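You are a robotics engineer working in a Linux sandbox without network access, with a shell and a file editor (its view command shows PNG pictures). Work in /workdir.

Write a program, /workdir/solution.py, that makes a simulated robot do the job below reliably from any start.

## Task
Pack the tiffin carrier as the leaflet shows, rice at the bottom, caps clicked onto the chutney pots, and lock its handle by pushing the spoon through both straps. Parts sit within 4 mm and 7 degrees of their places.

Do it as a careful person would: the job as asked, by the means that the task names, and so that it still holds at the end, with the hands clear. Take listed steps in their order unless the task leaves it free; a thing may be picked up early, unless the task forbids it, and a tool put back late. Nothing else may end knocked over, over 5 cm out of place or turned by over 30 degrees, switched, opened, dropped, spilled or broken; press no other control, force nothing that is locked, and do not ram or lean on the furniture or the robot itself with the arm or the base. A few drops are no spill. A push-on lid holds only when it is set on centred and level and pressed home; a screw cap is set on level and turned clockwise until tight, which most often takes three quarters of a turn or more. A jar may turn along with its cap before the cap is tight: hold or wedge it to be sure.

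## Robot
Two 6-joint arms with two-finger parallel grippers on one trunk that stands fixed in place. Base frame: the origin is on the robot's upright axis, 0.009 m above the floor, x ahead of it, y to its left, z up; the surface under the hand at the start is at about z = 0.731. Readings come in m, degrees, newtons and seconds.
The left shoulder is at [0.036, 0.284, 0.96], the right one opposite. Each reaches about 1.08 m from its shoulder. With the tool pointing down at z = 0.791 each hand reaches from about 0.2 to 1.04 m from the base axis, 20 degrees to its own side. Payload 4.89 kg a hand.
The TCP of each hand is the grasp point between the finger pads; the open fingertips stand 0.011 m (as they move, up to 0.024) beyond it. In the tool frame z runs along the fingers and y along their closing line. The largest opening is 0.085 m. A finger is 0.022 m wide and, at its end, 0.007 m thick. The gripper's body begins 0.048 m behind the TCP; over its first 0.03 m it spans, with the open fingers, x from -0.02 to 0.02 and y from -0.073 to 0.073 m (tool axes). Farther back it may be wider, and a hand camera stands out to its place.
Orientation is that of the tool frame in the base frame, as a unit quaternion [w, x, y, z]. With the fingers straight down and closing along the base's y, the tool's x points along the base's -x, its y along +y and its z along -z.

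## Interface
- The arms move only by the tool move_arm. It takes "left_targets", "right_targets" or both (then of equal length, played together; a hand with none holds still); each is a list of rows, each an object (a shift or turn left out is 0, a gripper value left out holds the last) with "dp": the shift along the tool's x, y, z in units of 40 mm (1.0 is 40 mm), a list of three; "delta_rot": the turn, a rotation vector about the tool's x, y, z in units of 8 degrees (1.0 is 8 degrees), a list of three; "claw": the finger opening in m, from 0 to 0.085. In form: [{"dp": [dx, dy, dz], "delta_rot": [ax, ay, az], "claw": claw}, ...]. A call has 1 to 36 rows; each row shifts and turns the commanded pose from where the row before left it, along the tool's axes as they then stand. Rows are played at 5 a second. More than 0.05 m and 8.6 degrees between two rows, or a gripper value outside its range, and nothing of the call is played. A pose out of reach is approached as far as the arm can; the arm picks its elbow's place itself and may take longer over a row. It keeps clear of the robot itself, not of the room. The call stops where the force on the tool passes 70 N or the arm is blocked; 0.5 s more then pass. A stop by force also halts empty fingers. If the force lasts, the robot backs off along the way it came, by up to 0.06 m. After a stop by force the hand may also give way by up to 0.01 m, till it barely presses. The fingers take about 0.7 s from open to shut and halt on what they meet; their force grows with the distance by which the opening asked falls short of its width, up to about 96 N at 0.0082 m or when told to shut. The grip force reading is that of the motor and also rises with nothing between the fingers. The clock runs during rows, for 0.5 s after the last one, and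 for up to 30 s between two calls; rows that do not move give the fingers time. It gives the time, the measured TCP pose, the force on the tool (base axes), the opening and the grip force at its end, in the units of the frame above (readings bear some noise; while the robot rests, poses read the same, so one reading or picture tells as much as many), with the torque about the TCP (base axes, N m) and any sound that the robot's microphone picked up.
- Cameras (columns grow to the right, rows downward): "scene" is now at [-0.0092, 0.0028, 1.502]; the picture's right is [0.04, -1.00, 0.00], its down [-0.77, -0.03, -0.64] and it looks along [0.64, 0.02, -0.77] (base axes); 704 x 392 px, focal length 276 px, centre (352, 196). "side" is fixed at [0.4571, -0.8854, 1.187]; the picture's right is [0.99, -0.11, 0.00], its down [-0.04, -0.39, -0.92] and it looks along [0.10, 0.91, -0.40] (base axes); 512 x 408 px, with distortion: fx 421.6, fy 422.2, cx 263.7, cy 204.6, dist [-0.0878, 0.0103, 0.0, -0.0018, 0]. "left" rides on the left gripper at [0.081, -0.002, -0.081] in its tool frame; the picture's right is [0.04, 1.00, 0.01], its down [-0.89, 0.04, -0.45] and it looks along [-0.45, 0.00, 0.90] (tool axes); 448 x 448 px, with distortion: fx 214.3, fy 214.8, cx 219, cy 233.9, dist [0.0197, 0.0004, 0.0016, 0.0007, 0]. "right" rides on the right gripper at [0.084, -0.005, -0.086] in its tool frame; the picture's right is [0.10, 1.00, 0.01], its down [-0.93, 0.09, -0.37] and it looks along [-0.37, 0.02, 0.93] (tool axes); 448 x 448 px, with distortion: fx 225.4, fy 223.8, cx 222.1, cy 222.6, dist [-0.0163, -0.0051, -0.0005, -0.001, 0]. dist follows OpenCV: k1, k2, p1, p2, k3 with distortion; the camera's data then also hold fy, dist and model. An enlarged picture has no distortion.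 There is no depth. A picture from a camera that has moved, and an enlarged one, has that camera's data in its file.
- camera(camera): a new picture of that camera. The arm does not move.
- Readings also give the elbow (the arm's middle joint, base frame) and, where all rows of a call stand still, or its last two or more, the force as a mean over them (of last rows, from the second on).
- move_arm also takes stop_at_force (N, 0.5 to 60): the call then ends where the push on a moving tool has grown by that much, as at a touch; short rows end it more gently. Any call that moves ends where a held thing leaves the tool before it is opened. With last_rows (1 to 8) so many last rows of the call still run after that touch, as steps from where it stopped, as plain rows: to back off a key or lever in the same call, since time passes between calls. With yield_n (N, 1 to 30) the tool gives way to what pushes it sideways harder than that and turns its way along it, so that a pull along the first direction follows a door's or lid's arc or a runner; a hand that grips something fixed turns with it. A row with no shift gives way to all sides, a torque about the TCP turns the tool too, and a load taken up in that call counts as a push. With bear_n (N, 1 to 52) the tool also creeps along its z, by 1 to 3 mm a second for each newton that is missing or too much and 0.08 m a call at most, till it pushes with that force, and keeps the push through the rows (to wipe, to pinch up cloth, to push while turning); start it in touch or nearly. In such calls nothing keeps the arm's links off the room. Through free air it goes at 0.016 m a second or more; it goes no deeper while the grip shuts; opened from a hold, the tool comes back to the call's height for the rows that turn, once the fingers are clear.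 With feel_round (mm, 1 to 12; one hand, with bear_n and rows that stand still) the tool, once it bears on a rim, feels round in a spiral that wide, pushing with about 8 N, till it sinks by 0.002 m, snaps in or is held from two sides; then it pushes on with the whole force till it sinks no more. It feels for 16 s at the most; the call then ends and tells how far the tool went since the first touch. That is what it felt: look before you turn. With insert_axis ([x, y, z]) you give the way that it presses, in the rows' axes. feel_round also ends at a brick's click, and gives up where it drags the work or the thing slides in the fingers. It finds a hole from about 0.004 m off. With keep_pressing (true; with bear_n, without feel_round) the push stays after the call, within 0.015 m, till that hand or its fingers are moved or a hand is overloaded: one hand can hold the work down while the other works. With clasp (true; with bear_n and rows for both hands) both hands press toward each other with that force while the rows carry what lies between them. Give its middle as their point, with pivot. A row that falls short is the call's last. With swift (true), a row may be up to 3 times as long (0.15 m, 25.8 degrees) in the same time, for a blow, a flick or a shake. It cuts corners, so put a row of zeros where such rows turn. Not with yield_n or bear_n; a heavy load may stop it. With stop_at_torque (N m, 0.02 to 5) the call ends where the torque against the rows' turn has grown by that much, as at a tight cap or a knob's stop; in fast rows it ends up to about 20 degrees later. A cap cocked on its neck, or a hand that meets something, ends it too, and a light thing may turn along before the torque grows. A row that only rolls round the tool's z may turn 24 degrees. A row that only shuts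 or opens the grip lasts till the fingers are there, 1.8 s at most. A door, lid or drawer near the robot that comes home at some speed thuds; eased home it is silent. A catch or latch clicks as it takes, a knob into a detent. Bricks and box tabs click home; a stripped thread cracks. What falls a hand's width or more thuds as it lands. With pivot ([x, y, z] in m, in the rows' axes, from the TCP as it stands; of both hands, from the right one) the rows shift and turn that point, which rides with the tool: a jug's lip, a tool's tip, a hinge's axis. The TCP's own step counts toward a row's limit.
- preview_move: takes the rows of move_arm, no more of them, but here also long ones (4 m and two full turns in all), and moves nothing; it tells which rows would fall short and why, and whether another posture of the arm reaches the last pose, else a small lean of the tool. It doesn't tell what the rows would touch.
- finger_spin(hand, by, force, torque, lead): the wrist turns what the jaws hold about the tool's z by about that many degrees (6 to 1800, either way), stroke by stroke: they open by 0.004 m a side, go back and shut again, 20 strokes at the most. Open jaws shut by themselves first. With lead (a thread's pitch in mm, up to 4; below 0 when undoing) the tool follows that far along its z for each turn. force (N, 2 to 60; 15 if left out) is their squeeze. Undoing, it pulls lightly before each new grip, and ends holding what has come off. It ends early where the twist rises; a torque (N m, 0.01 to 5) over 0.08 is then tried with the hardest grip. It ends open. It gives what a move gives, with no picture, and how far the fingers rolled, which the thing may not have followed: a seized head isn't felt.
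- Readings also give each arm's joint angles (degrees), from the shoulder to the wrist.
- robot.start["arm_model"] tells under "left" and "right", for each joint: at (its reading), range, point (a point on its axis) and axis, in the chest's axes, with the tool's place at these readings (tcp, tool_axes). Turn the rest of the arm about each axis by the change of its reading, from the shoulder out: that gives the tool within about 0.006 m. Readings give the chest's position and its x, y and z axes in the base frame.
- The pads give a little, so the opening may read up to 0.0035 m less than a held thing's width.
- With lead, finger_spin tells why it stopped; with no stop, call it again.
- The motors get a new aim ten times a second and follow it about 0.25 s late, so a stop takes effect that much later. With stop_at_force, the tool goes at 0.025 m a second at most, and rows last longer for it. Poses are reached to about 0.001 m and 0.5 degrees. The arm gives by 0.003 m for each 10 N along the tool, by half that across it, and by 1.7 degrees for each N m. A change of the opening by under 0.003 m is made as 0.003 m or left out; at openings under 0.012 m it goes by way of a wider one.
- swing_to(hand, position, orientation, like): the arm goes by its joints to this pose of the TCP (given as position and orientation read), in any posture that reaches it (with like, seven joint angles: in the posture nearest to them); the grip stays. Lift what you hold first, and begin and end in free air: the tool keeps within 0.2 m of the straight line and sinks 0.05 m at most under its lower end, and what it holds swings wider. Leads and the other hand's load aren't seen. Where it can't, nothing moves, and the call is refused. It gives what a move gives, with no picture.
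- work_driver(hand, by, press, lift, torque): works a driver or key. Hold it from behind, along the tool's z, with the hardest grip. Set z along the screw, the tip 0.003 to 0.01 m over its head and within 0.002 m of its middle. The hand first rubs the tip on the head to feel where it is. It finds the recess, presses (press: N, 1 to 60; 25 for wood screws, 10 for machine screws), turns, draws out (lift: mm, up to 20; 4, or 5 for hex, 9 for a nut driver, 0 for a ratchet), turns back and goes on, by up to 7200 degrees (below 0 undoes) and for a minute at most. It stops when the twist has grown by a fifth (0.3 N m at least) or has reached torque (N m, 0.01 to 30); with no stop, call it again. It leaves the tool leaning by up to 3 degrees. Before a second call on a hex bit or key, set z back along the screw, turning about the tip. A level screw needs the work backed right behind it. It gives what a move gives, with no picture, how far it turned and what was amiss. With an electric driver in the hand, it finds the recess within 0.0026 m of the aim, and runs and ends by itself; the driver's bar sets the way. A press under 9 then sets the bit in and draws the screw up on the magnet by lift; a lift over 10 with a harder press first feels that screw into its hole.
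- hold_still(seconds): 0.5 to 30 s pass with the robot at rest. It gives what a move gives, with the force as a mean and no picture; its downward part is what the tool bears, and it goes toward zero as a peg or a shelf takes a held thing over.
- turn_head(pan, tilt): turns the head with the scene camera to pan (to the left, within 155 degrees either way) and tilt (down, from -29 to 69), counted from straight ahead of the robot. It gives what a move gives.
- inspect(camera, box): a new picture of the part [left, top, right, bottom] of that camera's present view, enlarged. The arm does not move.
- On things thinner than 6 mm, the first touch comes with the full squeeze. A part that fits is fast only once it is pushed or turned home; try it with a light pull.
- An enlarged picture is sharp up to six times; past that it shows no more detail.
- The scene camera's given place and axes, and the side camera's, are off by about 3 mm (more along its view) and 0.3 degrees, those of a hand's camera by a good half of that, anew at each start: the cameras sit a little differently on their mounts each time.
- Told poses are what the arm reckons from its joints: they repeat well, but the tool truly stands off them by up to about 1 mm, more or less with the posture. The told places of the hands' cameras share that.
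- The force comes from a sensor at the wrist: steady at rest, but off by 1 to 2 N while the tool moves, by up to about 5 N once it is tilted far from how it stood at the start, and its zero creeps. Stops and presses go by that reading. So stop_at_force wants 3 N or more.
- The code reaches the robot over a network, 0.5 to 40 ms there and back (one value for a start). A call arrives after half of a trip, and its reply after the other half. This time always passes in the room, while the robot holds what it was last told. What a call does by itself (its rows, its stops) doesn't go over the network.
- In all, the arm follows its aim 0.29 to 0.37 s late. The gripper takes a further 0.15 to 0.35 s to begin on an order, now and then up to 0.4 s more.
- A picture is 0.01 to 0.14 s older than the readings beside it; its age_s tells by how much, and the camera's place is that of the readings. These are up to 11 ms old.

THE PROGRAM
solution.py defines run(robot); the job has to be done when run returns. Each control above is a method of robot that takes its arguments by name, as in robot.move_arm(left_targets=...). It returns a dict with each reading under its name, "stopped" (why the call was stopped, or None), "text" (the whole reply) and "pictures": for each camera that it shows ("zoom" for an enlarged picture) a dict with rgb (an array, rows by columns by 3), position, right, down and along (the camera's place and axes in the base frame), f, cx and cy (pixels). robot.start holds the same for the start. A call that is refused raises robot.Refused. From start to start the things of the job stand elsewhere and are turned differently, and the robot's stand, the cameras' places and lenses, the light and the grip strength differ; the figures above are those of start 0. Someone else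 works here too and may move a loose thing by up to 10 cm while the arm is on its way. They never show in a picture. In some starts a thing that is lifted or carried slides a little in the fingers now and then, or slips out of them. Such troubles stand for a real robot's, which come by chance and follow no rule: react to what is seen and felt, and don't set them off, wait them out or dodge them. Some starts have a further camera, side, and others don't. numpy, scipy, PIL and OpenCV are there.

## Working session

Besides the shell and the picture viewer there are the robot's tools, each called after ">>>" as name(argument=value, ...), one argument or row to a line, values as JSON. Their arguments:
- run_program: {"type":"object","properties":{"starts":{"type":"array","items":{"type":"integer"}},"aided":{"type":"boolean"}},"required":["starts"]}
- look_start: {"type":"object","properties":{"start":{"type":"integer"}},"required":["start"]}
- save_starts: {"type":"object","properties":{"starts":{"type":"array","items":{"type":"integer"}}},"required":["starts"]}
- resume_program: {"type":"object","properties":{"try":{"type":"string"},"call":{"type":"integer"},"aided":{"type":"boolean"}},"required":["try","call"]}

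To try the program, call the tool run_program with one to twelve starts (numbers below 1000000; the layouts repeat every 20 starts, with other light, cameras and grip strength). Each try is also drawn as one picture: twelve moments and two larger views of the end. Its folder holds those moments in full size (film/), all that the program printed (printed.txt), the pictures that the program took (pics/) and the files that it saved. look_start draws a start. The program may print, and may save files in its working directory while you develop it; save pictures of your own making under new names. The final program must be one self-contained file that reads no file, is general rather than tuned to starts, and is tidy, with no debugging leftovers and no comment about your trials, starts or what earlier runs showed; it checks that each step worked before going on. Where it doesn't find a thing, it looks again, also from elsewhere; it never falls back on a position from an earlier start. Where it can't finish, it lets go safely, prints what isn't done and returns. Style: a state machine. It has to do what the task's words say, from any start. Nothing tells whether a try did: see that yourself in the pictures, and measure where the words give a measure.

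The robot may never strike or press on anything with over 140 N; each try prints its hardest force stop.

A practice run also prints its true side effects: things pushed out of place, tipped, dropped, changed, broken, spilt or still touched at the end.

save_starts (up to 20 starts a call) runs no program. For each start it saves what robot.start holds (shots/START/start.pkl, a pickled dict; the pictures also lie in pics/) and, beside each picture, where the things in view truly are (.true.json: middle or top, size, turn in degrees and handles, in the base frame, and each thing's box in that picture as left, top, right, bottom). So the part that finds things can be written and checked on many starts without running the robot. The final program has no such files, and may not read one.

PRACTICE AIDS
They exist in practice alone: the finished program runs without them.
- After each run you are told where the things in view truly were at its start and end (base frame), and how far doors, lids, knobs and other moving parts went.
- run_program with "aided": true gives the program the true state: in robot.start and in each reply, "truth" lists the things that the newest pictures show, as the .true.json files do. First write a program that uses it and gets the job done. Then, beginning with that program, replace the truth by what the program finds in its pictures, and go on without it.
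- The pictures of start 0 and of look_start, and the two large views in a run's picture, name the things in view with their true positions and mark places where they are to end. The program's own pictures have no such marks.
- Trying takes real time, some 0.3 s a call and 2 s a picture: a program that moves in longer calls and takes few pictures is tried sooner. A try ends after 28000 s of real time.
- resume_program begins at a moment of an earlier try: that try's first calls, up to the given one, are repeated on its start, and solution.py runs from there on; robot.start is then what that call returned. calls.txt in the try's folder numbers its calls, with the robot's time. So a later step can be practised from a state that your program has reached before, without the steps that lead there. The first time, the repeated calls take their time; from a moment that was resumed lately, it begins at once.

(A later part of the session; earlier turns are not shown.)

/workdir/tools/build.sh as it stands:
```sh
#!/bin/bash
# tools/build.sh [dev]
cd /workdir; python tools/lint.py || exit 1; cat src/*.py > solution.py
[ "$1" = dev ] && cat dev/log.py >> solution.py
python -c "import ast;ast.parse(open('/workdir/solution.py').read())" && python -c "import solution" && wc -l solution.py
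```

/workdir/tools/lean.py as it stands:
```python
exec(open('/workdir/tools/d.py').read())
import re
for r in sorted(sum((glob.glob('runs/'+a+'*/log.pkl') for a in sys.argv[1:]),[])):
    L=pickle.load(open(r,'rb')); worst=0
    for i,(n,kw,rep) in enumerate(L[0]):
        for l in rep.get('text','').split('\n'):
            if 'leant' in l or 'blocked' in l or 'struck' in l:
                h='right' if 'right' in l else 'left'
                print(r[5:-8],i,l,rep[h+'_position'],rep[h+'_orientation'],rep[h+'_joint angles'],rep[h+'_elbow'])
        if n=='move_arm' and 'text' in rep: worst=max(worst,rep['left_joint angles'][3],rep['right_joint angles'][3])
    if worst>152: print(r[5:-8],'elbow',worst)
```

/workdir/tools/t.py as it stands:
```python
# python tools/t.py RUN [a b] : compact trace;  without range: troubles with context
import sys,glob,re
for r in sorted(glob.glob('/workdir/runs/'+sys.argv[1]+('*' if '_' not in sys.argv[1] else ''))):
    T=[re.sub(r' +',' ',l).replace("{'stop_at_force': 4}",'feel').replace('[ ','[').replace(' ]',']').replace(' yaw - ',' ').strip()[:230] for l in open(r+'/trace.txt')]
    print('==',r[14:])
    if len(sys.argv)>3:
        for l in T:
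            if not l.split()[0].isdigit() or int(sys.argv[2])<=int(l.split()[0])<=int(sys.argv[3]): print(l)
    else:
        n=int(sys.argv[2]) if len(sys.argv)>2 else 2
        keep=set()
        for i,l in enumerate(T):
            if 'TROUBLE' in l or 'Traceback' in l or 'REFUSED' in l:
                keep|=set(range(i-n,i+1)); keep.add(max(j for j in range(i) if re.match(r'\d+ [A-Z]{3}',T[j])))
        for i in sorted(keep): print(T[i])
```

>>> run_program(
  starts=[223,226,232,236,238,57,233,235,237,239,231,230],
  aided=true,
)

```text
start 223: the program ran to its end; ended at 1285 s after 709 calls; force stops 0; side effects: none; picture: runs/063_start223/film.png
truly, at the start (base frame, m): lemon rice tin middle [0.48, 0.201, 0.774], turned -151.0 degrees; quartered tiffin tin middle [0.641, 0.242, 0.774], turned -109.0 degrees; green lined tiffin tin middle [0.511, -0.198, 0.774], turned 35.0 degrees; small idli middle [0.659, -0.3, 0.761], turned 7.0 degrees; small idli middle [0.471, 0.419, 0.749], turned 99.0 degrees; small idli middle [0.584, 0.422, 0.754], turned 77.0 degrees; small idli middle [0.723, 0.389, 0.752], turned 37.0 degrees; chutney pot middle [0.461, -0.324, 0.764], turned 85.0 degrees; laddu middle [0.56, 0.111, 0.766], turned 169.0 degrees; chutney pot middle [0.406, 0.358, 0.764], turned 147.0 degrees; laddu middle [0.397, 0.034, 0.755], turned -111.0 degrees; tiffin lid middle [0.673, -0.174, 0.759], turned 82.0 degrees; tiffin carrier handle middle [0.508, 0.005, 0.778], turned -89.0 degrees; long locking spoon middle [0.462, 0.012, 0.763], turned -87.0 degrees; blue pot cap middle [0.574, -0.292, 0.756], turned 33.0 degrees; blue pot cap middle [0.797, -0.379, 0.744], turned -91.0 degrees
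truly, at the end (base frame, m): lemon rice tin middle [0.645, 0.033, 0.777], turned -86.0 degrees; quartered tiffin tin middle [0.645, 0.033, 0.821], turned -86.0 degrees; green lined tiffin tin middle [0.645, 0.033, 0.864], turned 94.0 degrees; small idli middle [0.62, 0.005, 0.812], turned 97.0 degrees; small idli middle [0.67, 0.063, 0.812], turned 76.0 degrees; small idli middle [0.618, 0.058, 0.812], turned 150.0 degrees; small idli middle [0.673, 0.01, 0.812], turned -6.0 degrees; chutney pot middle [0.676, 0.034, 0.859], turned 13.0 degrees; laddu middle [0.647, -0.006, 0.861], turned 156.0 degrees; chutney pot middle [0.613, 0.031, 0.859], turned 16.0 degrees; laddu middle [0.642, 0.073, 0.861], turned 160.0 degrees; tiffin lid middle [0.644, 0.032, 0.893], turned 85.0 degrees; tiffin carrier handle middle [0.644, 0.031, 0.93], turned -86.0 degrees; long locking spoon middle [0.647, 0.013, 0.908], turned -86.0 degrees; blue pot cap middle [0.613, 0.031, 0.872], turned 83.0 degrees; blue pot cap middle [0.676, 0.034, 0.872], turned -72.0 degrees
The tiffin carrier is packed and locked.
real 1153 s, cpu 81 s, calls 710

start 226: the program ran to its end; ended at 1441 s after 752 calls; force stops 0; side effects: none; picture: runs/063_start226/film.png
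truly, at the start (base frame, m): lemon rice tin middle [0.552, -0.161, 0.781], turned 86.0 degrees; quartered tiffin tin middle [0.733, 0.249, 0.781], turned -160.0 degrees; green lined tiffin tin middle [0.558, 0.243, 0.781], turned -35.0 degrees; small idli middle [0.628, 0.435, 0.756], turned 140.0 degrees; small idli middle [0.483, 0.35, 0.768], turned -149.0 degrees; small idli middle [0.787, 0.368, 0.768], turned -2.0 degrees; small idli middle [0.772, 0.43, 0.76], turned 106.0 degrees; chutney pot middle [0.516, -0.282, 0.771], turned 149.0 degrees; laddu middle [0.659, 0.115, 0.773], turned -91.0 degrees; chutney pot middle [0.695, -0.337, 0.771], turned 130.0 degrees; laddu middle [0.621, -0.072, 0.773], turned -172.0 degrees; tiffin lid middle [0.711, -0.177, 0.766], turned 114.0 degrees; tiffin carrier handle middle [0.591, 0.045, 0.785], turned 90.0 degrees; long locking spoon middle [0.516, 0.028, 0.77], turned -88.0 degrees; blue pot cap middle [0.589, -0.282, 0.763], turned 75.0 degrees; blue pot cap middle [0.896, -0.221, 0.751], turned 75.0 degrees
truly, at the end (base frame, m): lemon rice tin middle [0.712, 0.025, 0.785], turned 87.0 degrees; quartered tiffin tin middle [0.713, 0.024, 0.829], turned -92.0 degrees; green lined tiffin tin middle [0.712, 0.023, 0.873], turned -92.0 degrees; small idli middle [0.689, 0.051, 0.82], turned 173.0 degrees; small idli middle [0.738, -0.001, 0.82], turned -147.0 degrees; small idli middle [0.741, 0.051, 0.82], turned 117.0 degrees; small idli middle [0.684, -0.001, 0.82], turned -104.0 degrees; chutney pot middle [0.745, 0.021, 0.867], turned -67.0 degrees; laddu middle [0.713, 0.063, 0.87], turned 54.0 degrees; chutney pot middle [0.681, 0.024, 0.867], turned -142.0 degrees; laddu middle [0.712, -0.016,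 0.87], turned 110.0 degrees; tiffin lid middle [0.713, 0.024, 0.902], turned 126.0 degrees; tiffin carrier handle middle [0.712, 0.025, 0.94], turned 87.0 degrees; long locking spoon middle [0.711, 0.008, 0.917], turned -93.0 degrees; blue pot cap middle [0.681, 0.024, 0.88], turned 93.0 degrees; blue pot cap middle [0.745, 0.021, 0.88], turned 58.0 degrees
idli 4: it doesn't sit right
spoon: it slipped
The tiffin carrier is packed and locked.
real 1252 s, cpu 73 s, calls 753

start 232: the program ran to its end; ended at 1227 s after 653 calls; force stops 0; side effects: none; picture: runs/063_start232/film.png
truly, at the start (base frame, m): lemon rice tin middle [0.503, -0.169, 0.78], turned -46.0 degrees; quartered tiffin tin middle [0.661, 0.253, 0.78], turned -80.0 degrees; green lined tiffin tin middle [0.467, 0.246, 0.78], turned -10.0 degrees; small idli middle [0.599, 0.448, 0.755], turned -96.0 degrees; small idli middle [0.57, 0.378, 0.767], turned 21.0 degrees; small idli middle [0.382, 0.394, 0.762], turned 56.0 degrees; small idli middle [0.671, 0.415, 0.767], turned -115.0 degrees; chutney pot middle [0.456, -0.313, 0.77], turned -92.0 degrees; laddu middle [0.562, 0.161, 0.772], turned 59.0 degrees; chutney pot middle [0.665, -0.322, 0.77], turned -110.0 degrees; laddu middle [0.561, -0.087, 0.772], turned -175.0 degrees; tiffin lid middle [0.664, -0.184, 0.765], turned 86.0 degrees; tiffin carrier handle middle [0.528, 0.025, 0.784], turned 105.0 degrees; long locking spoon middle [0.448, 0.027, 0.769], turned -94.0 degrees; blue pot cap middle [0.539, -0.294, 0.762], turned -7.0 degrees; blue pot cap middle [0.823, -0.208, 0.75], turned 148.0 degrees
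truly, at the end (base frame, m): lemon rice tin middle [0.645, 0.038, 0.784], turned -87.0 degrees; quartered tiffin tin middle [0.644, 0.037, 0.829], turned -87.0 degrees; green lined tiffin tin middle [0.645, 0.037, 0.873], turned -87.0 degrees; small idli middle [0.615, 0.064, 0.82], turned -50.0 degrees; small idli middle [0.671, 0.013, 0.82], turned -140.0 degrees; small idli middle [0.62, 0.01, 0.82], turned 129.0 degrees; small idli middle [0.67, 0.066, 0.82], turned 143.0 degrees; chutney pot middle [0.679, 0.039, 0.867], turned -134.0 degrees; laddu middle [0.644, 0.078, 0.87], turned 138.0 degrees; chutney pot middle [0.613, 0.036, 0.867], turned -33.0 degrees; laddu middle [0.647, -0.003, 0.87], turned -25.0 degrees; tiffin lid middle [0.646, 0.038, 0.903], turned 119.0 degrees; tiffin carrier handle middle [0.644, 0.037, 0.941], turned -87.0 degrees; long locking spoon middle [0.645, 0.019, 0.918], turned -88.0 degrees; blue pot cap middle [0.613, 0.036, 0.881], turned 41.0 degrees; blue pot cap middle [0.679, 0.039, 0.881], turned 121.0 degrees
The tiffin carrier is packed and locked.
real 1054 s, cpu 65 s, calls 654

start 236: the program ran to its end; ended at 1331 s after 701 calls; force stops 0; side effects: none; picture: runs/063_start236/film.png
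truly, at the start (base frame, m): lemon rice tin middle [0.598, 0.154, 0.782], turned 96.0 degrees; quartered tiffin tin middle [0.454, 0.175, 0.782], turned -102.0 degrees; green lined tiffin tin middle [0.407, -0.196, 0.782], turned -152.0 degrees; small idli middle [0.367, 0.391, 0.759], turned 85.0 degrees; small idli middle [0.545, -0.321, 0.77], turned -139.0 degrees; small idli middle [0.499, 0.387, 0.759], turned 19.0 degrees; small idli middle [0.711, 0.338, 0.759], turned 30.0 degrees; chutney pot middle [0.365, -0.348, 0.772], turned 152.0 degrees; laddu middle [0.498, 0.083, 0.775], turned -101.0 degrees; chutney pot middle [0.565, 0.296, 0.772], turned -98.0 degrees; laddu middle [0.51, -0.104, 0.775], turned -49.0 degrees; tiffin lid middle [0.557, -0.219, 0.768], turned -2.0 degrees; tiffin carrier handle middle [0.441, -0.017, 0.786], turned 87.0 degrees; long locking spoon middle [0.386, -0.01, 0.772], turned -83.0 degrees; blue pot cap middle [0.44, -0.32, 0.765], turned 109.0 degrees; blue pot cap middle [0.696, -0.451, 0.753], turned 55.0 degrees
truly, at the end (base frame, m): lemon rice tin middle [0.572, -0.019, 0.786], turned 87.0 degrees; quartered tiffin tin middle [0.573, -0.018, 0.829], turned -93.0 degrees; green lined tiffin tin middle [0.573, -0.018, 0.871], turned -93.0 degrees; small idli middle [0.598, -0.044, 0.82], turned 109.0 degrees; small idli middle [0.547, 0.009, 0.82], turned -68.0 degrees; small idli middle [0.601, 0.008, 0.82], turned -15.0 degrees; small idli middle [0.546, -0.043, 0.82], turned -64.0 degrees; chutney pot middle [0.604, -0.02, 0.866], turned -91.0 degrees; laddu middle [0.57, -0.057, 0.868], turned -121.0 degrees; chutney pot middle [0.542, -0.015, 0.866], turned -27.0 degrees; laddu middle [0.575, 0.021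, 0.868], turned -22.0 degrees; tiffin lid middle [0.573, -0.018, 0.9], turned 10.0 degrees; tiffin carrier handle middle [0.573, -0.019, 0.936], turned 87.0 degrees; long locking spoon middle [0.572, -0.037, 0.914], turned -94.0 degrees; blue pot cap middle [0.542, -0.015, 0.878], turned 91.0 degrees; blue pot cap middle [0.604, -0.02, 0.878], turned 82.0 degrees
idli 4: it has moved
spoon: it slipped
The tiffin carrier is packed and locked.
real 1132 s, cpu 78 s, calls 702

start 238: the program ran to its end; ended at 1246 s after 674 calls; force stops 0; side effects: none; picture: runs/063_start238/film.png
truly, at the start (base frame, m): lemon rice tin middle [0.596, 0.262, 0.768], turned -23.0 degrees; quartered tiffin tin middle [0.423, -0.158, 0.768], turned 80.0 degrees; green lined tiffin tin middle [0.418, 0.198, 0.768], turned -70.0 degrees; small idli middle [0.346, 0.429, 0.744], turned -22.0 degrees; small idli middle [0.443, 0.436, 0.744], turned -9.0 degrees; small idli middle [0.397, -0.306, 0.755], turned 29.0 degrees; small idli middle [0.643, 0.409, 0.75], turned -95.0 degrees; chutney pot middle [0.5, 0.385, 0.758], turned -115.0 degrees; laddu middle [0.332, 0.003, 0.749], turned 96.0 degrees; chutney pot middle [0.57, -0.254, 0.758], turned -21.0 degrees; laddu middle [0.567, 0.175, 0.76], turned -76.0 degrees; tiffin lid middle [0.599, -0.16, 0.754], turned -42.0 degrees; tiffin carrier handle middle [0.461, 0.015, 0.772], turned 104.0 degrees; long locking spoon middle [0.391, 0.032, 0.758], turned -72.0 degrees; blue pot cap middle [0.478, -0.296, 0.75], turned -172.0 degrees; blue pot cap middle [0.659, -0.295, 0.75], turned 56.0 degrees
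truly, at the end (base frame, m): lemon rice tin middle [0.568, 0.049, 0.772], turned -86.0 degrees; quartered tiffin tin middle [0.569, 0.048, 0.814], turned 94.0 degrees; green lined tiffin tin middle [0.569, 0.049, 0.857], turned -86.0 degrees; small idli middle [0.595, 0.026, 0.806], turned 10.0 degrees; small idli middle [0.541, 0.073, 0.806], turned 39.0 degrees; small idli middle [0.591, 0.078, 0.806], turned -106.0 degrees; small idli middle [0.544, 0.02, 0.806], turned 101.0 degrees; chutney pot middle [0.537, 0.047, 0.851], turned 114.0 degrees; laddu middle [0.572, 0.01, 0.853], turned -169.0 degrees; chutney pot middle [0.601, 0.051, 0.851], turned 43.0 degrees; laddu middle [0.566, 0.088, 0.853], turned 168.0 degrees; tiffin lid middle [0.569, 0.05, 0.885], turned -22.0 degrees; tiffin carrier handle middle [0.568, 0.049, 0.921], turned 94.0 degrees; long locking spoon middle [0.568, 0.031, 0.899], turned -86.0 degrees; blue pot cap middle [0.537, 0.047, 0.864], turned 177.0 degrees; blue pot cap middle [0.601, 0.051, 0.864], turned 75.0 degrees
idli 4: it doesn't sit right
The tiffin carrier is packed and locked.
real 1064 s, cpu 72 s, calls 675

start 57: the program ran to its end; ended at 1500 s after 771 calls; force stops 0; side effects: none; picture: runs/063_start57/film.png
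truly, at the start (base frame, m): lemon rice tin middle [0.562, -0.203, 0.78], turned -103.0 degrees; quartered tiffin tin middle [0.551, 0.199, 0.78], turned 7.0 degrees; green lined tiffin tin middle [0.736, 0.215, 0.78], turned 95.0 degrees; small idli middle [0.493, 0.316, 0.767], turned -94.0 degrees; small idli middle [0.594, 0.379, 0.767], turned -137.0 degrees; small idli middle [0.679, 0.32, 0.767], turned -89.0 degrees; small idli middle [0.516, -0.333, 0.767], turned 24.0 degrees; chutney pot middle [0.779, 0.32, 0.77], turned -81.0 degrees; laddu middle [0.558, 0.338, 0.773], turned -107.0 degrees; chutney pot middle [0.699, -0.328, 0.77], turned 146.0 degrees; laddu middle [0.462, -0.054, 0.761], turned -91.0 degrees; tiffin lid middle [0.727, -0.227, 0.765], turned 155.0 degrees; tiffin carrier handle middle [0.596, 0.025, 0.785], turned -99.0 degrees; long locking spoon middle [0.531, -0.009, 0.77], turned -79.0 degrees; blue pot cap middle [0.614, -0.316, 0.762], turned 39.0 degrees; blue pot cap middle [0.874, -0.318, 0.75], turned -103.0 degrees
truly, at the end (base frame, m): lemon rice tin middle [0.727, -0.001, 0.784], turned -90.0 degrees; quartered tiffin tin middle [0.727, 0.0, 0.83], turned 90.0 degrees; green lined tiffin tin middle [0.727, -0.002, 0.875], turned 90.0 degrees; small idli middle [0.699, 0.028, 0.821], turned -4.0 degrees; small idli middle [0.699, -0.029, 0.821], turned -108.0 degrees; small idli middle [0.756, 0.026, 0.821], turned -166.0 degrees; small idli middle [0.753, -0.026, 0.821], turned 1.0 degrees; chutney pot middle [0.693, -0.003, 0.869], turned -170.0 degrees; laddu middle [0.726, 0.04, 0.872], turned -93.0 degrees; chutney pot middle [0.759, -0.002, 0.869], turned 82.0 degrees; laddu middle [0.727, -0.043, 0.872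], turned 126.0 degrees; tiffin lid middle [0.726, -0.001, 0.905], turned 155.0 degrees; tiffin carrier handle middle [0.726, -0.001, 0.944], turned -90.0 degrees; long locking spoon middle [0.726, -0.02, 0.921], turned -90.0 degrees; blue pot cap middle [0.693, -0.003, 0.883], turned 114.0 degrees; blue pot cap middle [0.759, -0.002, 0.883], turned -131.0 degrees
idli 2: it doesn't sit right
idli 2: it doesn't sit right
laddu 2: it was set aside for a better grip
lid: it slipped
The tiffin carrier is packed and locked.
real 1326 s, cpu 70 s, calls 772

start 233: the program ran to its end; ended at 1374 s after 828 calls; force stops 0; side effects: none; picture: runs/063_start233/film.png
truly, at the start (base frame, m): lemon rice tin middle [0.476, -0.242, 0.772], turned 23.0 degrees; quartered tiffin tin middle [0.689, 0.145, 0.772], turned -45.0 degrees; green lined tiffin tin middle [0.527, 0.121, 0.772], turned 6.0 degrees; small idli middle [0.462, 0.323, 0.754], turned -169.0 degrees; small idli middle [0.427, -0.357, 0.759], turned -58.0 degrees; small idli middle [0.712, 0.276, 0.759], turned 158.0 degrees; small idli middle [0.622, -0.401, 0.759], turned -95.0 degrees; chutney pot middle [0.563, 0.279, 0.762], turned 102.0 degrees; laddu middle [0.588, 0.014, 0.764], turned 168.0 degrees; chutney pot middle [0.647, 0.263, 0.762], turned -19.0 degrees; laddu middle [0.394, -0.073, 0.753], turned -47.0 degrees; tiffin lid middle [0.626, -0.282, 0.757], turned 0.0 degrees; tiffin carrier handle middle [0.522, -0.067, 0.776], turned 84.0 degrees; long locking spoon middle [0.447, -0.061, 0.761], turned -98.0 degrees; blue pot cap middle [0.49, -0.413, 0.754], turned 99.0 degrees; blue pot cap middle [0.774, -0.376, 0.743], turned 122.0 degrees
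truly, at the end (base frame, m): lemon rice tin middle [0.633, -0.077, 0.775], turned 86.0 degrees; quartered tiffin tin middle [0.634, -0.075, 0.818], turned -95.0 degrees; green lined tiffin tin middle [0.634, -0.076, 0.86], turned -95.0 degrees; small idli middle [0.606, -0.099, 0.809], turned -5.0 degrees; small idli middle [0.656, -0.101, 0.809], turned -115.0 degrees; small idli middle [0.61, -0.047, 0.809], turned -115.0 degrees; small idli middle [0.662, -0.051, 0.809], turned -174.0 degrees; chutney pot middle [0.666, -0.079, 0.855], turned 127.0 degrees; laddu middle [0.588, 0.014, 0.764], turned 168.0 degrees; chutney pot middle [0.622, 0.026, 0.77], turned 74.0 degrees; laddu middle [0.394, -0.073, 0.753], turned -47.0 degrees; tiffin lid middle [0.626, -0.282, 0.757], turned 0.0 degrees; tiffin carrier handle middle [0.522, -0.067, 0.776], turned 84.0 degrees; long locking spoon middle [0.447, -0.061, 0.761], turned -98.0 degrees; blue pot cap middle [0.49, -0.413, 0.754], turned 99.0 degrees; blue pot cap middle [0.774, -0.376, 0.743], turned 122.0 degrees
pot 1: it slipped
pot 2: it isn't where it was last seen
pot 2: it is nowhere to be seen
pot 2: it is nowhere to be seen
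pot 2: it is nowhere to be seen
pot 2: it is nowhere to be seen
pot 2: it is nowhere to be seen
pot 2: it is nowhere to be seen
pot 2: it is nowhere to be seen
pot 2: it is nowhere to be seen
pot 2: it is nowhere to be seen
pot 2: it is nowhere to be seen
pot 2: it is nowhere to be seen
Not done: pot 2, cap 1, cap 2, laddu 1, laddu 2, lid, handle, spoon
real 1110 s, cpu 127 s, calls 829

start 235: the program ran to its end; ended at 1302 s after 684 calls; force stops 0; side effects: none; picture: runs/063_start235/film.png
truly, at the start (base frame, m): lemon rice tin middle [0.712, 0.121, 0.776], turned 134.0 degrees; quartered tiffin tin middle [0.535, 0.107, 0.776], turned -93.0 degrees; green lined tiffin tin middle [0.494, -0.28, 0.776], turned 88.0 degrees; small idli middle [0.661, 0.33, 0.751], turned 9.0 degrees; small idli middle [0.719, 0.232, 0.763], turned 10.0 degrees; small idli middle [0.754, 0.278, 0.763], turned 105.0 degrees; small idli middle [0.844, 0.253, 0.751], turned -141.0 degrees; chutney pot middle [0.446, -0.417, 0.765], turned -25.0 degrees; laddu middle [0.633, 0.04, 0.768], turned 147.0 degrees; chutney pot middle [0.597, -0.431, 0.765], turned 122.0 degrees; laddu middle [0.596, -0.21, 0.768], turned 15.0 degrees; tiffin lid middle [0.692, -0.305, 0.761], turned 71.0 degrees; tiffin carrier handle middle [0.536, -0.087, 0.78], turned 84.0 degrees; long locking spoon middle [0.494, -0.079, 0.765], turned -96.0 degrees; blue pot cap middle [0.533, -0.447, 0.757], turned 152.0 degrees; blue pot cap middle [0.727, -0.418, 0.757], turned 161.0 degrees
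truly, at the end (base frame, m): lemon rice tin middle [0.686, -0.096, 0.779], turned 84.0 degrees; quartered tiffin tin middle [0.687, -0.097, 0.824], turned -96.0 degrees; green lined tiffin tin middle [0.687, -0.095, 0.868], turned 84.0 degrees; small idli middle [0.712, -0.125, 0.815], turned -142.0 degrees; small idli middle [0.716, -0.071, 0.815], turned 33.0 degrees; small idli middle [0.662, -0.067, 0.815], turned -152.0 degrees; small idli middle [0.656, -0.12, 0.815], turned 80.0 degrees; chutney pot middle [0.72, -0.099, 0.863], turned 59.0 degrees; laddu middle [0.691, -0.055, 0.865], turned 158.0 degrees; chutney pot middle [0.655, -0.092, 0.863], turned -155.0 degrees; laddu middle [0.682, -0.136, 0.865], turned 55.0 degrees; tiffin lid middle [0.687, -0.096, 0.898], turned 95.0 degrees; tiffin carrier handle middle [0.686, -0.096, 0.936], turned 84.0 degrees; long locking spoon middle [0.684, -0.115, 0.913], turned -96.0 degrees; blue pot cap middle [0.655, -0.092, 0.876], turned 176.0 degrees; blue pot cap middle [0.72, -0.099, 0.876], turned -175.0 degrees
laddu 1: it has moved
laddu 2: it isn't where it was last seen
The tiffin carrier is packed and locked.
real 1132 s, cpu 74 s, calls 685

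start 237: the program ran to its end; ended at 1465 s after 758 calls; force stops 0; side effects: none; picture: runs/063_start237/film.png
truly, at the start (base frame, m): lemon rice tin middle [0.562, -0.203, 0.78], turned -103.0 degrees; quartered tiffin tin middle [0.551, 0.199, 0.78], turned 7.0 degrees; green lined tiffin tin middle [0.736, 0.215, 0.78], turned 95.0 degrees; small idli middle [0.493, 0.316, 0.767], turned -94.0 degrees; small idli middle [0.594, 0.379, 0.767], turned -137.0 degrees; small idli middle [0.679, 0.32, 0.767], turned -89.0 degrees; small idli middle [0.516, -0.333, 0.767], turned 24.0 degrees; chutney pot middle [0.779, 0.32, 0.77], turned -81.0 degrees; laddu middle [0.558, 0.338, 0.773], turned -107.0 degrees; chutney pot middle [0.699, -0.328, 0.77], turned 146.0 degrees; laddu middle [0.462, -0.054, 0.761], turned -90.0 degrees; tiffin lid middle [0.727, -0.227, 0.765], turned 155.0 degrees; tiffin carrier handle middle [0.596, 0.025, 0.785], turned -99.0 degrees; long locking spoon middle [0.531, -0.009, 0.77], turned -79.0 degrees; blue pot cap middle [0.614, -0.316, 0.762], turned 39.0 degrees; blue pot cap middle [0.874, -0.318, 0.75], turned -103.0 degrees
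truly, at the end (base frame, m): lemon rice tin middle [0.724, -0.001, 0.784], turned -90.0 degrees; quartered tiffin tin middle [0.726, -0.002, 0.83], turned 90.0 degrees; green lined tiffin tin middle [0.726, -0.002, 0.875], turned 90.0 degrees; small idli middle [0.698, 0.027, 0.821], turned -3.0 degrees; small idli middle [0.697, -0.03, 0.821], turned 56.0 degrees; small idli middle [0.753, 0.027, 0.821], turned -180.0 degrees; small idli middle [0.752, -0.029, 0.821], turned 178.0 degrees; chutney pot middle [0.693, -0.001, 0.869], turned -171.0 degrees; laddu middle [0.725, 0.041, 0.872], turned -167.0 degrees; chutney pot middle [0.759, -0.002, 0.869], turned 71.0 degrees; laddu middle [0.726, -0.044, 0.872], turned -129.0 degrees; tiffin lid middle [0.726, -0.001, 0.905], turned 170.0 degrees; tiffin carrier handle middle [0.724, -0.001, 0.944], turned -89.0 degrees; long locking spoon middle [0.724, -0.019, 0.921], turned -89.0 degrees; blue pot cap middle [0.759, -0.002, 0.883], turned -19.0 degrees; blue pot cap middle [0.693, -0.001, 0.883], turned -104.0 degrees
cap 1: it slipped
laddu 2: it was set aside for a better grip
spoon: it slipped
The tiffin carrier is packed and locked.
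real 1265 s, cpu 72 s, calls 759

start 239: the program ran to its end; ended at 1296 s after 672 calls; force stops 0; side effects: none; picture: runs/063_start239/film.png
truly, at the start (base frame, m): lemon rice tin middle [0.506, -0.144, 0.783], turned 83.0 degrees; quartered tiffin tin middle [0.447, 0.266, 0.783], turned 52.0 degrees; green lined tiffin tin middle [0.615, 0.315, 0.783], turned 147.0 degrees; small idli middle [0.372, 0.368, 0.77], turned -151.0 degrees; small idli middle [0.45, -0.285, 0.77], turned 121.0 degrees; small idli middle [0.438, 0.483, 0.758], turned -147.0 degrees; small idli middle [0.667, 0.42, 0.77], turned -80.0 degrees; chutney pot middle [0.555, 0.405, 0.773], turned 78.0 degrees; laddu middle [0.538, 0.183, 0.776], turned -35.0 degrees; chutney pot middle [0.636, -0.263, 0.773], turned -4.0 degrees; laddu middle [0.565, -0.04, 0.776], turned 152.0 degrees; tiffin lid middle [0.669, -0.122, 0.768], turned 80.0 degrees; tiffin carrier handle middle [0.515, 0.054, 0.788], turned 102.0 degrees; long locking spoon middle [0.436, 0.057, 0.77], turned 119.0 degrees; blue pot cap middle [0.531, -0.286, 0.765], turned 161.0 degrees; blue pot cap middle [0.728, -0.215, 0.765], turned -21.0 degrees
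truly, at the end (base frame, m): lemon rice tin middle [0.628, 0.085, 0.787], turned 97.0 degrees; quartered tiffin tin middle [0.629, 0.085, 0.832], turned 96.0 degrees; green lined tiffin tin middle [0.629, 0.085, 0.877], turned 96.0 degrees; small idli middle [0.658, 0.062, 0.823], turned -55.0 degrees; small idli middle [0.652, 0.116, 0.823], turned 22.0 degrees; small idli middle [0.597, 0.108, 0.823], turned -96.0 degrees; small idli middle [0.604, 0.054, 0.823], turned 121.0 degrees; chutney pot middle [0.595, 0.082, 0.871], turned -20.0 degrees; laddu middle [0.624, 0.123, 0.874], turned 46.0 degrees; chutney pot middle [0.663, 0.089, 0.871], turned -57.0 degrees; laddu middle [0.633, 0.047, 0.874], turned -51.0 degrees; tiffin lid middle [0.629, 0.085, 0.907], turned 101.0 degrees; tiffin carrier handle middle [0.629, 0.084, 0.945], turned 97.0 degrees; long locking spoon middle [0.631, 0.065, 0.922], turned -84.0 degrees; blue pot cap middle [0.663, 0.089, 0.885], turned 167.0 degrees; blue pot cap middle [0.595, 0.082, 0.885], turned 45.0 degrees
The tiffin carrier is packed and locked.
real 1100 s, cpu 69 s, calls 673

start 231: the program ran to its end; ended at 1770 s after 1038 calls; force stops 0; side effects: none; picture: runs/063_start231/film.png
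truly, at the start (base frame, m): lemon rice tin middle [0.619, -0.161, 0.779], turned 62.0 degrees; quartered tiffin tin middle [0.577, 0.194, 0.779], turned -65.0 degrees; green lined tiffin tin middle [0.739, 0.205, 0.779], turned -87.0 degrees; small idli middle [0.592, -0.334, 0.766], turned -52.0 degrees; small idli middle [0.796, 0.439, 0.755], turned -73.0 degrees; small idli middle [0.694, 0.431, 0.755], turned -113.0 degrees; small idli middle [0.618, 0.371, 0.766], turned 149.0 degrees; chutney pot middle [0.51, 0.345, 0.769], turned 40.0 degrees; laddu middle [0.677, 0.106, 0.771], turned -110.0 degrees; chutney pot middle [0.727, -0.297, 0.769], turned -11.0 degrees; laddu middle [0.473, 0.047, 0.758], turned 109.0 degrees; tiffin lid middle [0.778, -0.187, 0.764], turned -101.0 degrees; tiffin carrier handle middle [0.617, 0.037, 0.783], turned -60.0 degrees; long locking spoon middle [0.566, 0.013, 0.768], turned -72.0 degrees; blue pot cap middle [0.659, -0.329, 0.761], turned -85.0 degrees; blue pot cap middle [0.929, -0.228, 0.749], turned -84.0 degrees
truly, at the end (base frame, m): lemon rice tin middle [0.75, 0.034, 0.783], turned 96.0 degrees; quartered tiffin tin middle [0.749, 0.034, 0.826], turned -84.0 degrees; green lined tiffin tin middle [0.748, 0.032, 0.87], turned -84.0 degrees; small idli middle [0.776, 0.012, 0.818], turned -91.0 degrees; small idli middle [0.726, 0.004, 0.818], turned 65.0 degrees; small idli middle [0.719, 0.057, 0.818], turned -66.0 degrees; small idli middle [0.774, 0.061, 0.818], turned 135.0 degrees; chutney pot middle [0.716, 0.028, 0.864], turned 91.0 degrees; laddu middle [0.745, 0.069, 0.867], turned 48.0 degrees; chutney pot middle [0.781, 0.035, 0.864], turned 70.0 degrees; laddu middle [0.473, 0.047, 0.758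], turned 109.0 degrees; tiffin lid middle [0.778, -0.187, 0.764], turned -101.0 degrees; tiffin carrier handle middle [0.617, 0.037, 0.783], turned -60.0 degrees; long locking spoon middle [0.566, 0.013, 0.768], turned -72.0 degrees; blue pot cap middle [0.716, 0.028, 0.877], turned -64.0 degrees; blue pot cap middle [0.781, 0.035, 0.877], turned -107.0 degrees
laddu 2: it is nowhere to be seen
laddu 2: it is nowhere to be seen
laddu 2: it is nowhere to be seen
laddu 2: it is nowhere to be seen
laddu 2: it is nowhere to be seen
laddu 2: it is nowhere to be seen
laddu 2: it is nowhere to be seen
laddu 2: it is nowhere to be seen
laddu 2: it is nowhere to be seen
laddu 2: it is nowhere to be seen
laddu 2: it is nowhere to be seen
laddu 2: it is nowhere to be seen
Not done: laddu 2, lid, handle, spoon
real 1567 s, cpu 141 s, calls 1039

start 230: the program ran to its end; ended at 1297 s after 678 calls; force stops 0; side effects: none; picture: runs/063_start230/film.png
truly, at the start (base frame, m): lemon rice tin middle [0.557, -0.229, 0.776], turned -36.0 degrees; quartered tiffin tin middle [0.747, 0.193, 0.776], turned -54.0 degrees; green lined tiffin tin middle [0.559, 0.211, 0.776], turned -14.0 degrees; small idli middle [0.496, 0.407, 0.752], turned -44.0 degrees; small idli middle [0.584, 0.352, 0.763], turned -118.0 degrees; small idli middle [0.7, -0.318, 0.763], turned -58.0 degrees; small idli middle [0.725, 0.414, 0.752], turned -102.0 degrees; chutney pot middle [0.532, -0.327, 0.766], turned 87.0 degrees; laddu middle [0.663, 0.137, 0.769], turned 59.0 degrees; chutney pot middle [0.698, 0.325, 0.766], turned 178.0 degrees; laddu middle [0.482, -0.032, 0.757], turned 69.0 degrees; tiffin lid middle [0.723, -0.193, 0.761], turned 28.0 degrees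; tiffin carrier handle middle [0.61, -0.008, 0.781], turned -101.0 degrees; long locking spoon middle [0.544, -0.002, 0.766], turned -95.0 degrees; blue pot cap middle [0.637, -0.344, 0.758], turned -49.0 degrees; blue pot cap middle [0.797, -0.374, 0.758], turned -49.0 degrees
truly, at the end (base frame, m): lemon rice tin middle [0.727, 0.004, 0.78], turned -88.0 degrees; quartered tiffin tin middle [0.728, 0.004, 0.824], turned -87.0 degrees; green lined tiffin tin middle [0.728, 0.004, 0.869], turned -87.0 degrees; small idli middle [0.755, -0.019, 0.816], turned -20.0 degrees; small idli middle [0.701, -0.024, 0.816], turned -100.0 degrees; small idli middle [0.754, 0.034, 0.816], turned 3.0 degrees; small idli middle [0.7, 0.031, 0.816], turned -56.0 degrees; chutney pot middle [0.761, 0.005, 0.863], turned 46.0 degrees; laddu middle [0.726, 0.045, 0.865], turned 77.0 degrees; chutney pot middle [0.695, 0.003, 0.863], turned 92.0 degrees; laddu middle [0.729, -0.035, 0.865], turned 163.0 degrees; tiffin lid middle [0.728, 0.005, 0.898], turned 60.0 degrees; tiffin carrier handle middle [0.728, 0.004, 0.936], turned -88.0 degrees; long locking spoon middle [0.728, -0.015, 0.913], turned -87.0 degrees; blue pot cap middle [0.695, 0.003, 0.876], turned -16.0 degrees; blue pot cap middle [0.761, 0.005, 0.876], turned -46.0 degrees
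idli 1: it has moved
The tiffin carrier is packed and locked.
real 1114 s, cpu 67 s, calls 679
```

```bash
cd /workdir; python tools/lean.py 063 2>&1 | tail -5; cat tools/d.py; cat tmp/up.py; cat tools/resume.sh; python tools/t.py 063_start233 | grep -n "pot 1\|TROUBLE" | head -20
```

```text
063_start232 elbow 152.7
063_start236 elbow 154.0
063_start238 elbow 156.8
063_start239 elbow 152.4
import sys,pickle,glob,fnmatch,json,types
import numpy as np,cv2
np.set_printoptions(precision=2,suppress=True,linewidth=200)
for _f in sorted(glob.glob('/workdir/src/*.py')): exec(compile(open(_f).read(),_f,'exec'))
def data(run):
    return pickle.load(open(run+'/data.pkl','rb'))
def mkview(e,corr=Pose()):
    return View(e['pic'],corr,e['tool'] and Pose(*e['tool']),e['opening'])
def sheet(ims,cols,out='/workdir/tmp/a.png',k=1):
    if k!=1: ims=[cv2.resize(i,None,fx=k,fy=k,interpolation=cv2.INTER_AREA) for i in ims]
    rows=[ims[i:i+cols] for i in range(0,len(ims),cols)]
    W=max(sum(i.shape[1] for i in r) for r in rows); Hh=sum(max(i.shape[0] for i in r) for r in rows)
    M=np.zeros((Hh,W,3),np.uint8); y=0
    for r in rows:
        x=0
        for i in r: M[y:y+i.shape[0],x:x+i.shape[1]]=i if i.ndim==3 else i[...,None]; x+=i.shape[1]
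        y+=max(i.shape[0] for i in r)
    cv2.imwrite(out,M[...,::-1])
def label(im,t):
    im=np.ascontiguousarray(im).copy(); cv2.putText(im,str(t),(3,16),0,0.55,(255,255,0),1); return im
def kind_of(name):
    for k,K in (('rice','RICE_TIN'),('quartered','QUARTERED_TIN'),('green','GREEN_TIN'),('frame','FRAME'),('idli','IDLI'),('chutney','POT'),('cap','CAP'),('laddu','LADDU'),('lid','LID'),('handle','HANDLE'),('spoon','SPOON')):
        if k in name: return globals()[K]
def tpose(t): return turn(z=t.get('yaw',0)).moved(1000*np.array(t['centre'])-(0,0,500*t['size'][2]))
def draw(v,kind,pose,scale,k=1,col=(0,255,0),im=None):
    im=cv2.resize(v.rgb,None,fx=k,fy=k,interpolation=cv2.INTER_CUBIC) if im is None else im
    o=kind.seen(pose,scale,v.pose.p); vis=v.shows(o.points)
    for u,s in zip((v.pixels(o.points)+.5)*k-.5,vis):
        if abs(u).max()<5000: cv2.circle(im,(int(round(u[0])),int(round(u[1]))),1,col if s else (255,0,0),-1)
    return im
RUNS=sorted(glob.glob('/workdir/runs/01[67]_*'),key=lambda r:r[-1])
def things_of(D):
    out={}
    for e in D:
        for t in e['truth'] or []:
            if t['size'][0]<.25: out[t['name'],tuple(np.round(t['centre'],2))]=t
    return list(out.values())
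CAL=pickle.load(open('/workdir/tmp/cal.pkl','rb'))
def cview(r,e): return mkview(e,Pose(*CAL[r[-1],e['cam']][:2]) if e['cam']!='scene' else Pose())
CAL0=pickle.load(open('/workdir/tmp/cal0.pkl','rb'))
def old(run):
    return {e['tag']:e for e in pickle.load(open('/workdir/runs/%s_start0/log.pkl'%run,'rb'))}
def oview(e):
    c=CAL0.get(e['cam'],np.zeros(6)); corr=turn(*np.degrees(c[3:6])).moved(1000*c[:3])
    return View(e['pic'],corr,otool(e) if e['cam']==e['hand'] else None,min(85,1000*e['w']))
def otool(e): return Pose(1000*e['p'],e['R'])

def runlog(r):
    r=(glob.glob('/workdir/runs/'+r) or glob.glob('/workdir/runs/'+r+'*'))[0]
    return pickle.load(open(r+'/log.pkl','rb'))
def lview(LOG,info):
    i,corr,tool,opening=info
    p=dict(LOG[i][2]['pictures']['zoom']); p['rgb']=cv2.imdecode(p['rgb'],1)[...,::-1].copy()
    return View(p,Pose(*corr),tool and Pose(*tool),opening)
KINDS={k.name:k for k in list(globals().values())[::-1] if isinstance(k,Kind)}|{n:k for n,k in list(globals().items()) if isinstance(k,Kind)}
def fviews(L,n):
    f=L[1][n]; return KINDS[f['kind']],[lview(L[0],i) for i in f['views']],Pose(*f['guess']),Pose(*f['pose']),f['scale']
def truth_near(F,kind,p):
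    ts=[t for t in F['truth'] or [] if kind_of(t['name']) is kind and t['size'][0]<.26]
    return min(ts,key=lambda t:np.linalg.norm(1000*np.array(t['centre'])-p.p),default=None)
def supportfn(kind,v,pose,s,reach=1.2):
    o=kind.seen(pose,s,v.pose.p); o=o[v.shows(o.points)]
    a,e,st=nearest_edges(v,o,kind.tint,reach); ok=st>2
    n=a@pose.axes; n*=np.sign(np.sum(n*(pose.inverse()@o.points-UP*kind.level*s),1))[:,None]
    return np.degrees(np.arcsin(n[ok,2])),(e*np.sum(n*(a@pose.axes),1))[ok]/s
def binned(x,y,edges):
    x,y=np.concatenate(x),np.concatenate(y)
    return ' '.join('%d:%.2f'%((a+b)/2,np.median(y[(x>=a)&(x<b)])) for a,b in zip(edges,edges[1:]) if ((x>=a)&(x<b)).sum()>8)
import io,zlib
def snap(run,call=None,L=None):
    S=(L or runlog(run))[2]
    if call is None: return sorted(S)
    class U(pickle.Unpickler):
        def persistent_load(self, i):
            return {"kind": lambda: KINDS[i[1]], "robot": lambda: None, "class": lambda: globals()[i[1]], "rgb": lambda: np.zeros(i[1], np.uint8)}[i[0]]()
    return U(io.BytesIO(zlib.decompress(S[max(c for c in S if c<=call)]))).load()[0]
def upgrade(P):
    for a in getattr(P,"arms",()):
        if not hasattr(a,'helpers'): a.helpers={}; a.wrist=-UP*a.hand_length
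        if not hasattr(a,'margin'): a.margin=0.
    if hasattr(P,'arms'):
        P.arms[1].other,P.arms[0].other=P.arms
        if P.bench and not hasattr(P.bench,'rests'): P.bench.rests=next((p.home for p in P.bench.parts+[P.part] if p and p.kind is SPOON),None)
    return P
_snap=snap
def snap(*a,**k): return upgrade(_snap(*a,**k))
def desc(g_): return "%s yaw %.0f pitch %.0f roll %.0f" % (g_.p.round(),(g_ @ turn(y=180)).yaw, np.degrees(np.arcsin(g_.axes[2, 0])), np.degrees(np.arcsin(g_.axes[2, 1])))
exec(open('/workdir/tools/d.py').read())
def pics(run,a,b,name,pred):
    L=runlog(run); P=snap(run,a,L); out=[]
    for i in range(a,b):
        n,kw,r=L[0][i]
        if n!='inspect': continue
        ts=[t for t in r.get('truth') or [] if name in t['name'] and pred(t)]
        if not ts: continue
        cam=kw['camera']; arm={'left':P.arms[0],'right':P.arms[1]}.get(cam)
        if arm: arm.reading=[x[2] for x in L[0][:i] if 'left_orientation' in x[2]][-1]
        corr=arm.camera.correction if arm else Pose()
        v=lview(L[0],(i,(corr.p,corr.axes),arm and (arm.pose.p,arm.pose.axes),arm and arm.opening))
        if v.shows(1000*np.array(ts[0]['centre'])+circle(25,0,8)).all(): out.append((i,cam,v,ts[0]))
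    return P,out
if __name__=='__main__':
    ims=[]
    for run,a,b in ():
        P,out=pics(run,a,b,'chutney',lambda t:t['tilt']>40)
        for i,cam,v,t in out:
            print(i,cam,t['centre'],t['tilt'],t['yaw'])
            u=v.pixels(1000*np.array(t['centre'])); h=45/v.pixel_size(1000*np.array(t['centre']))
            ims.append(label(cv2.resize(cv2.getRectSubPix(v.rgb,(int(2*h),int(2*h)),tuple(map(float,u))),(200,200),interpolation=cv2.INTER_CUBIC),'%d %s'%(i,cam)))
    for run in ('035_start104','035_start105'):
        P,out=pics(run,150,420,'chutney',lambda t:t['tilt']>40)
        for i,cam,v,t in out[:8]:
            print(run,i,cam,t['centre'],t['tilt'],t['yaw'])
            u=v.pixels(1000*np.array(t['centre'])); h=45/v.pixel_size(1000*np.array(t['centre']))
            ims.append(label(cv2.resize(cv2.getRectSubPix(v.rgb,(int(2*h),int(2*h)),tuple(map(float,u))),(200,200),interpolation=cv2.INTER_CUBIC),'%d %s'%(i,cam)))
    sheet(ims,6)
#!/bin/bash
# tools/resume.sh RUN:CALL ... [extra.py] : dev build that goes on from those snapshots (told apart by the robot's time)
cd /workdir; tools/build.sh dev; python - "$@" <<'PY'
import pickle,base64,sys
R={}; extra=''
for a in sys.argv[1:]:
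    if ':' not in a: extra=open(a).read(); continue
    r,c=a.split(':'); S=pickle.load(open('runs/%s/log.pkl'%r,'rb'))[2]
    t=[float(l.split()[1]) for l in open('runs/%s/calls.txt'%r) if l.split()[0]==c][0]
    R[t]=base64.b64encode(S[int(c)]); print(a,t)
open('solution.py','a').write('\nRESUME=%r\n'%R+extra)
PY
2:335 AIM pot 1
4:336 !! TROUBLE it slipped
7:378 !! TROUBLE it isn't where it was last seen
10:417 !! TROUBLE it is nowhere to be seen
13:458 !! TROUBLE it is nowhere to be seen
16:499 !! TROUBLE it is nowhere to be seen
19:540 !! TROUBLE it is nowhere to be seen
22:581 !! TROUBLE it is nowhere to be seen
25:622 !! TROUBLE it is nowhere to be seen
28:663 !! TROUBLE it is nowhere to be seen
31:704 !! TROUBLE it is nowhere to be seen
34:745 !! TROUBLE it is nowhere to be seen
37:786 !! TROUBLE it is nowhere to be seen
40:827 !! TROUBLE it is nowhere to be seen
```

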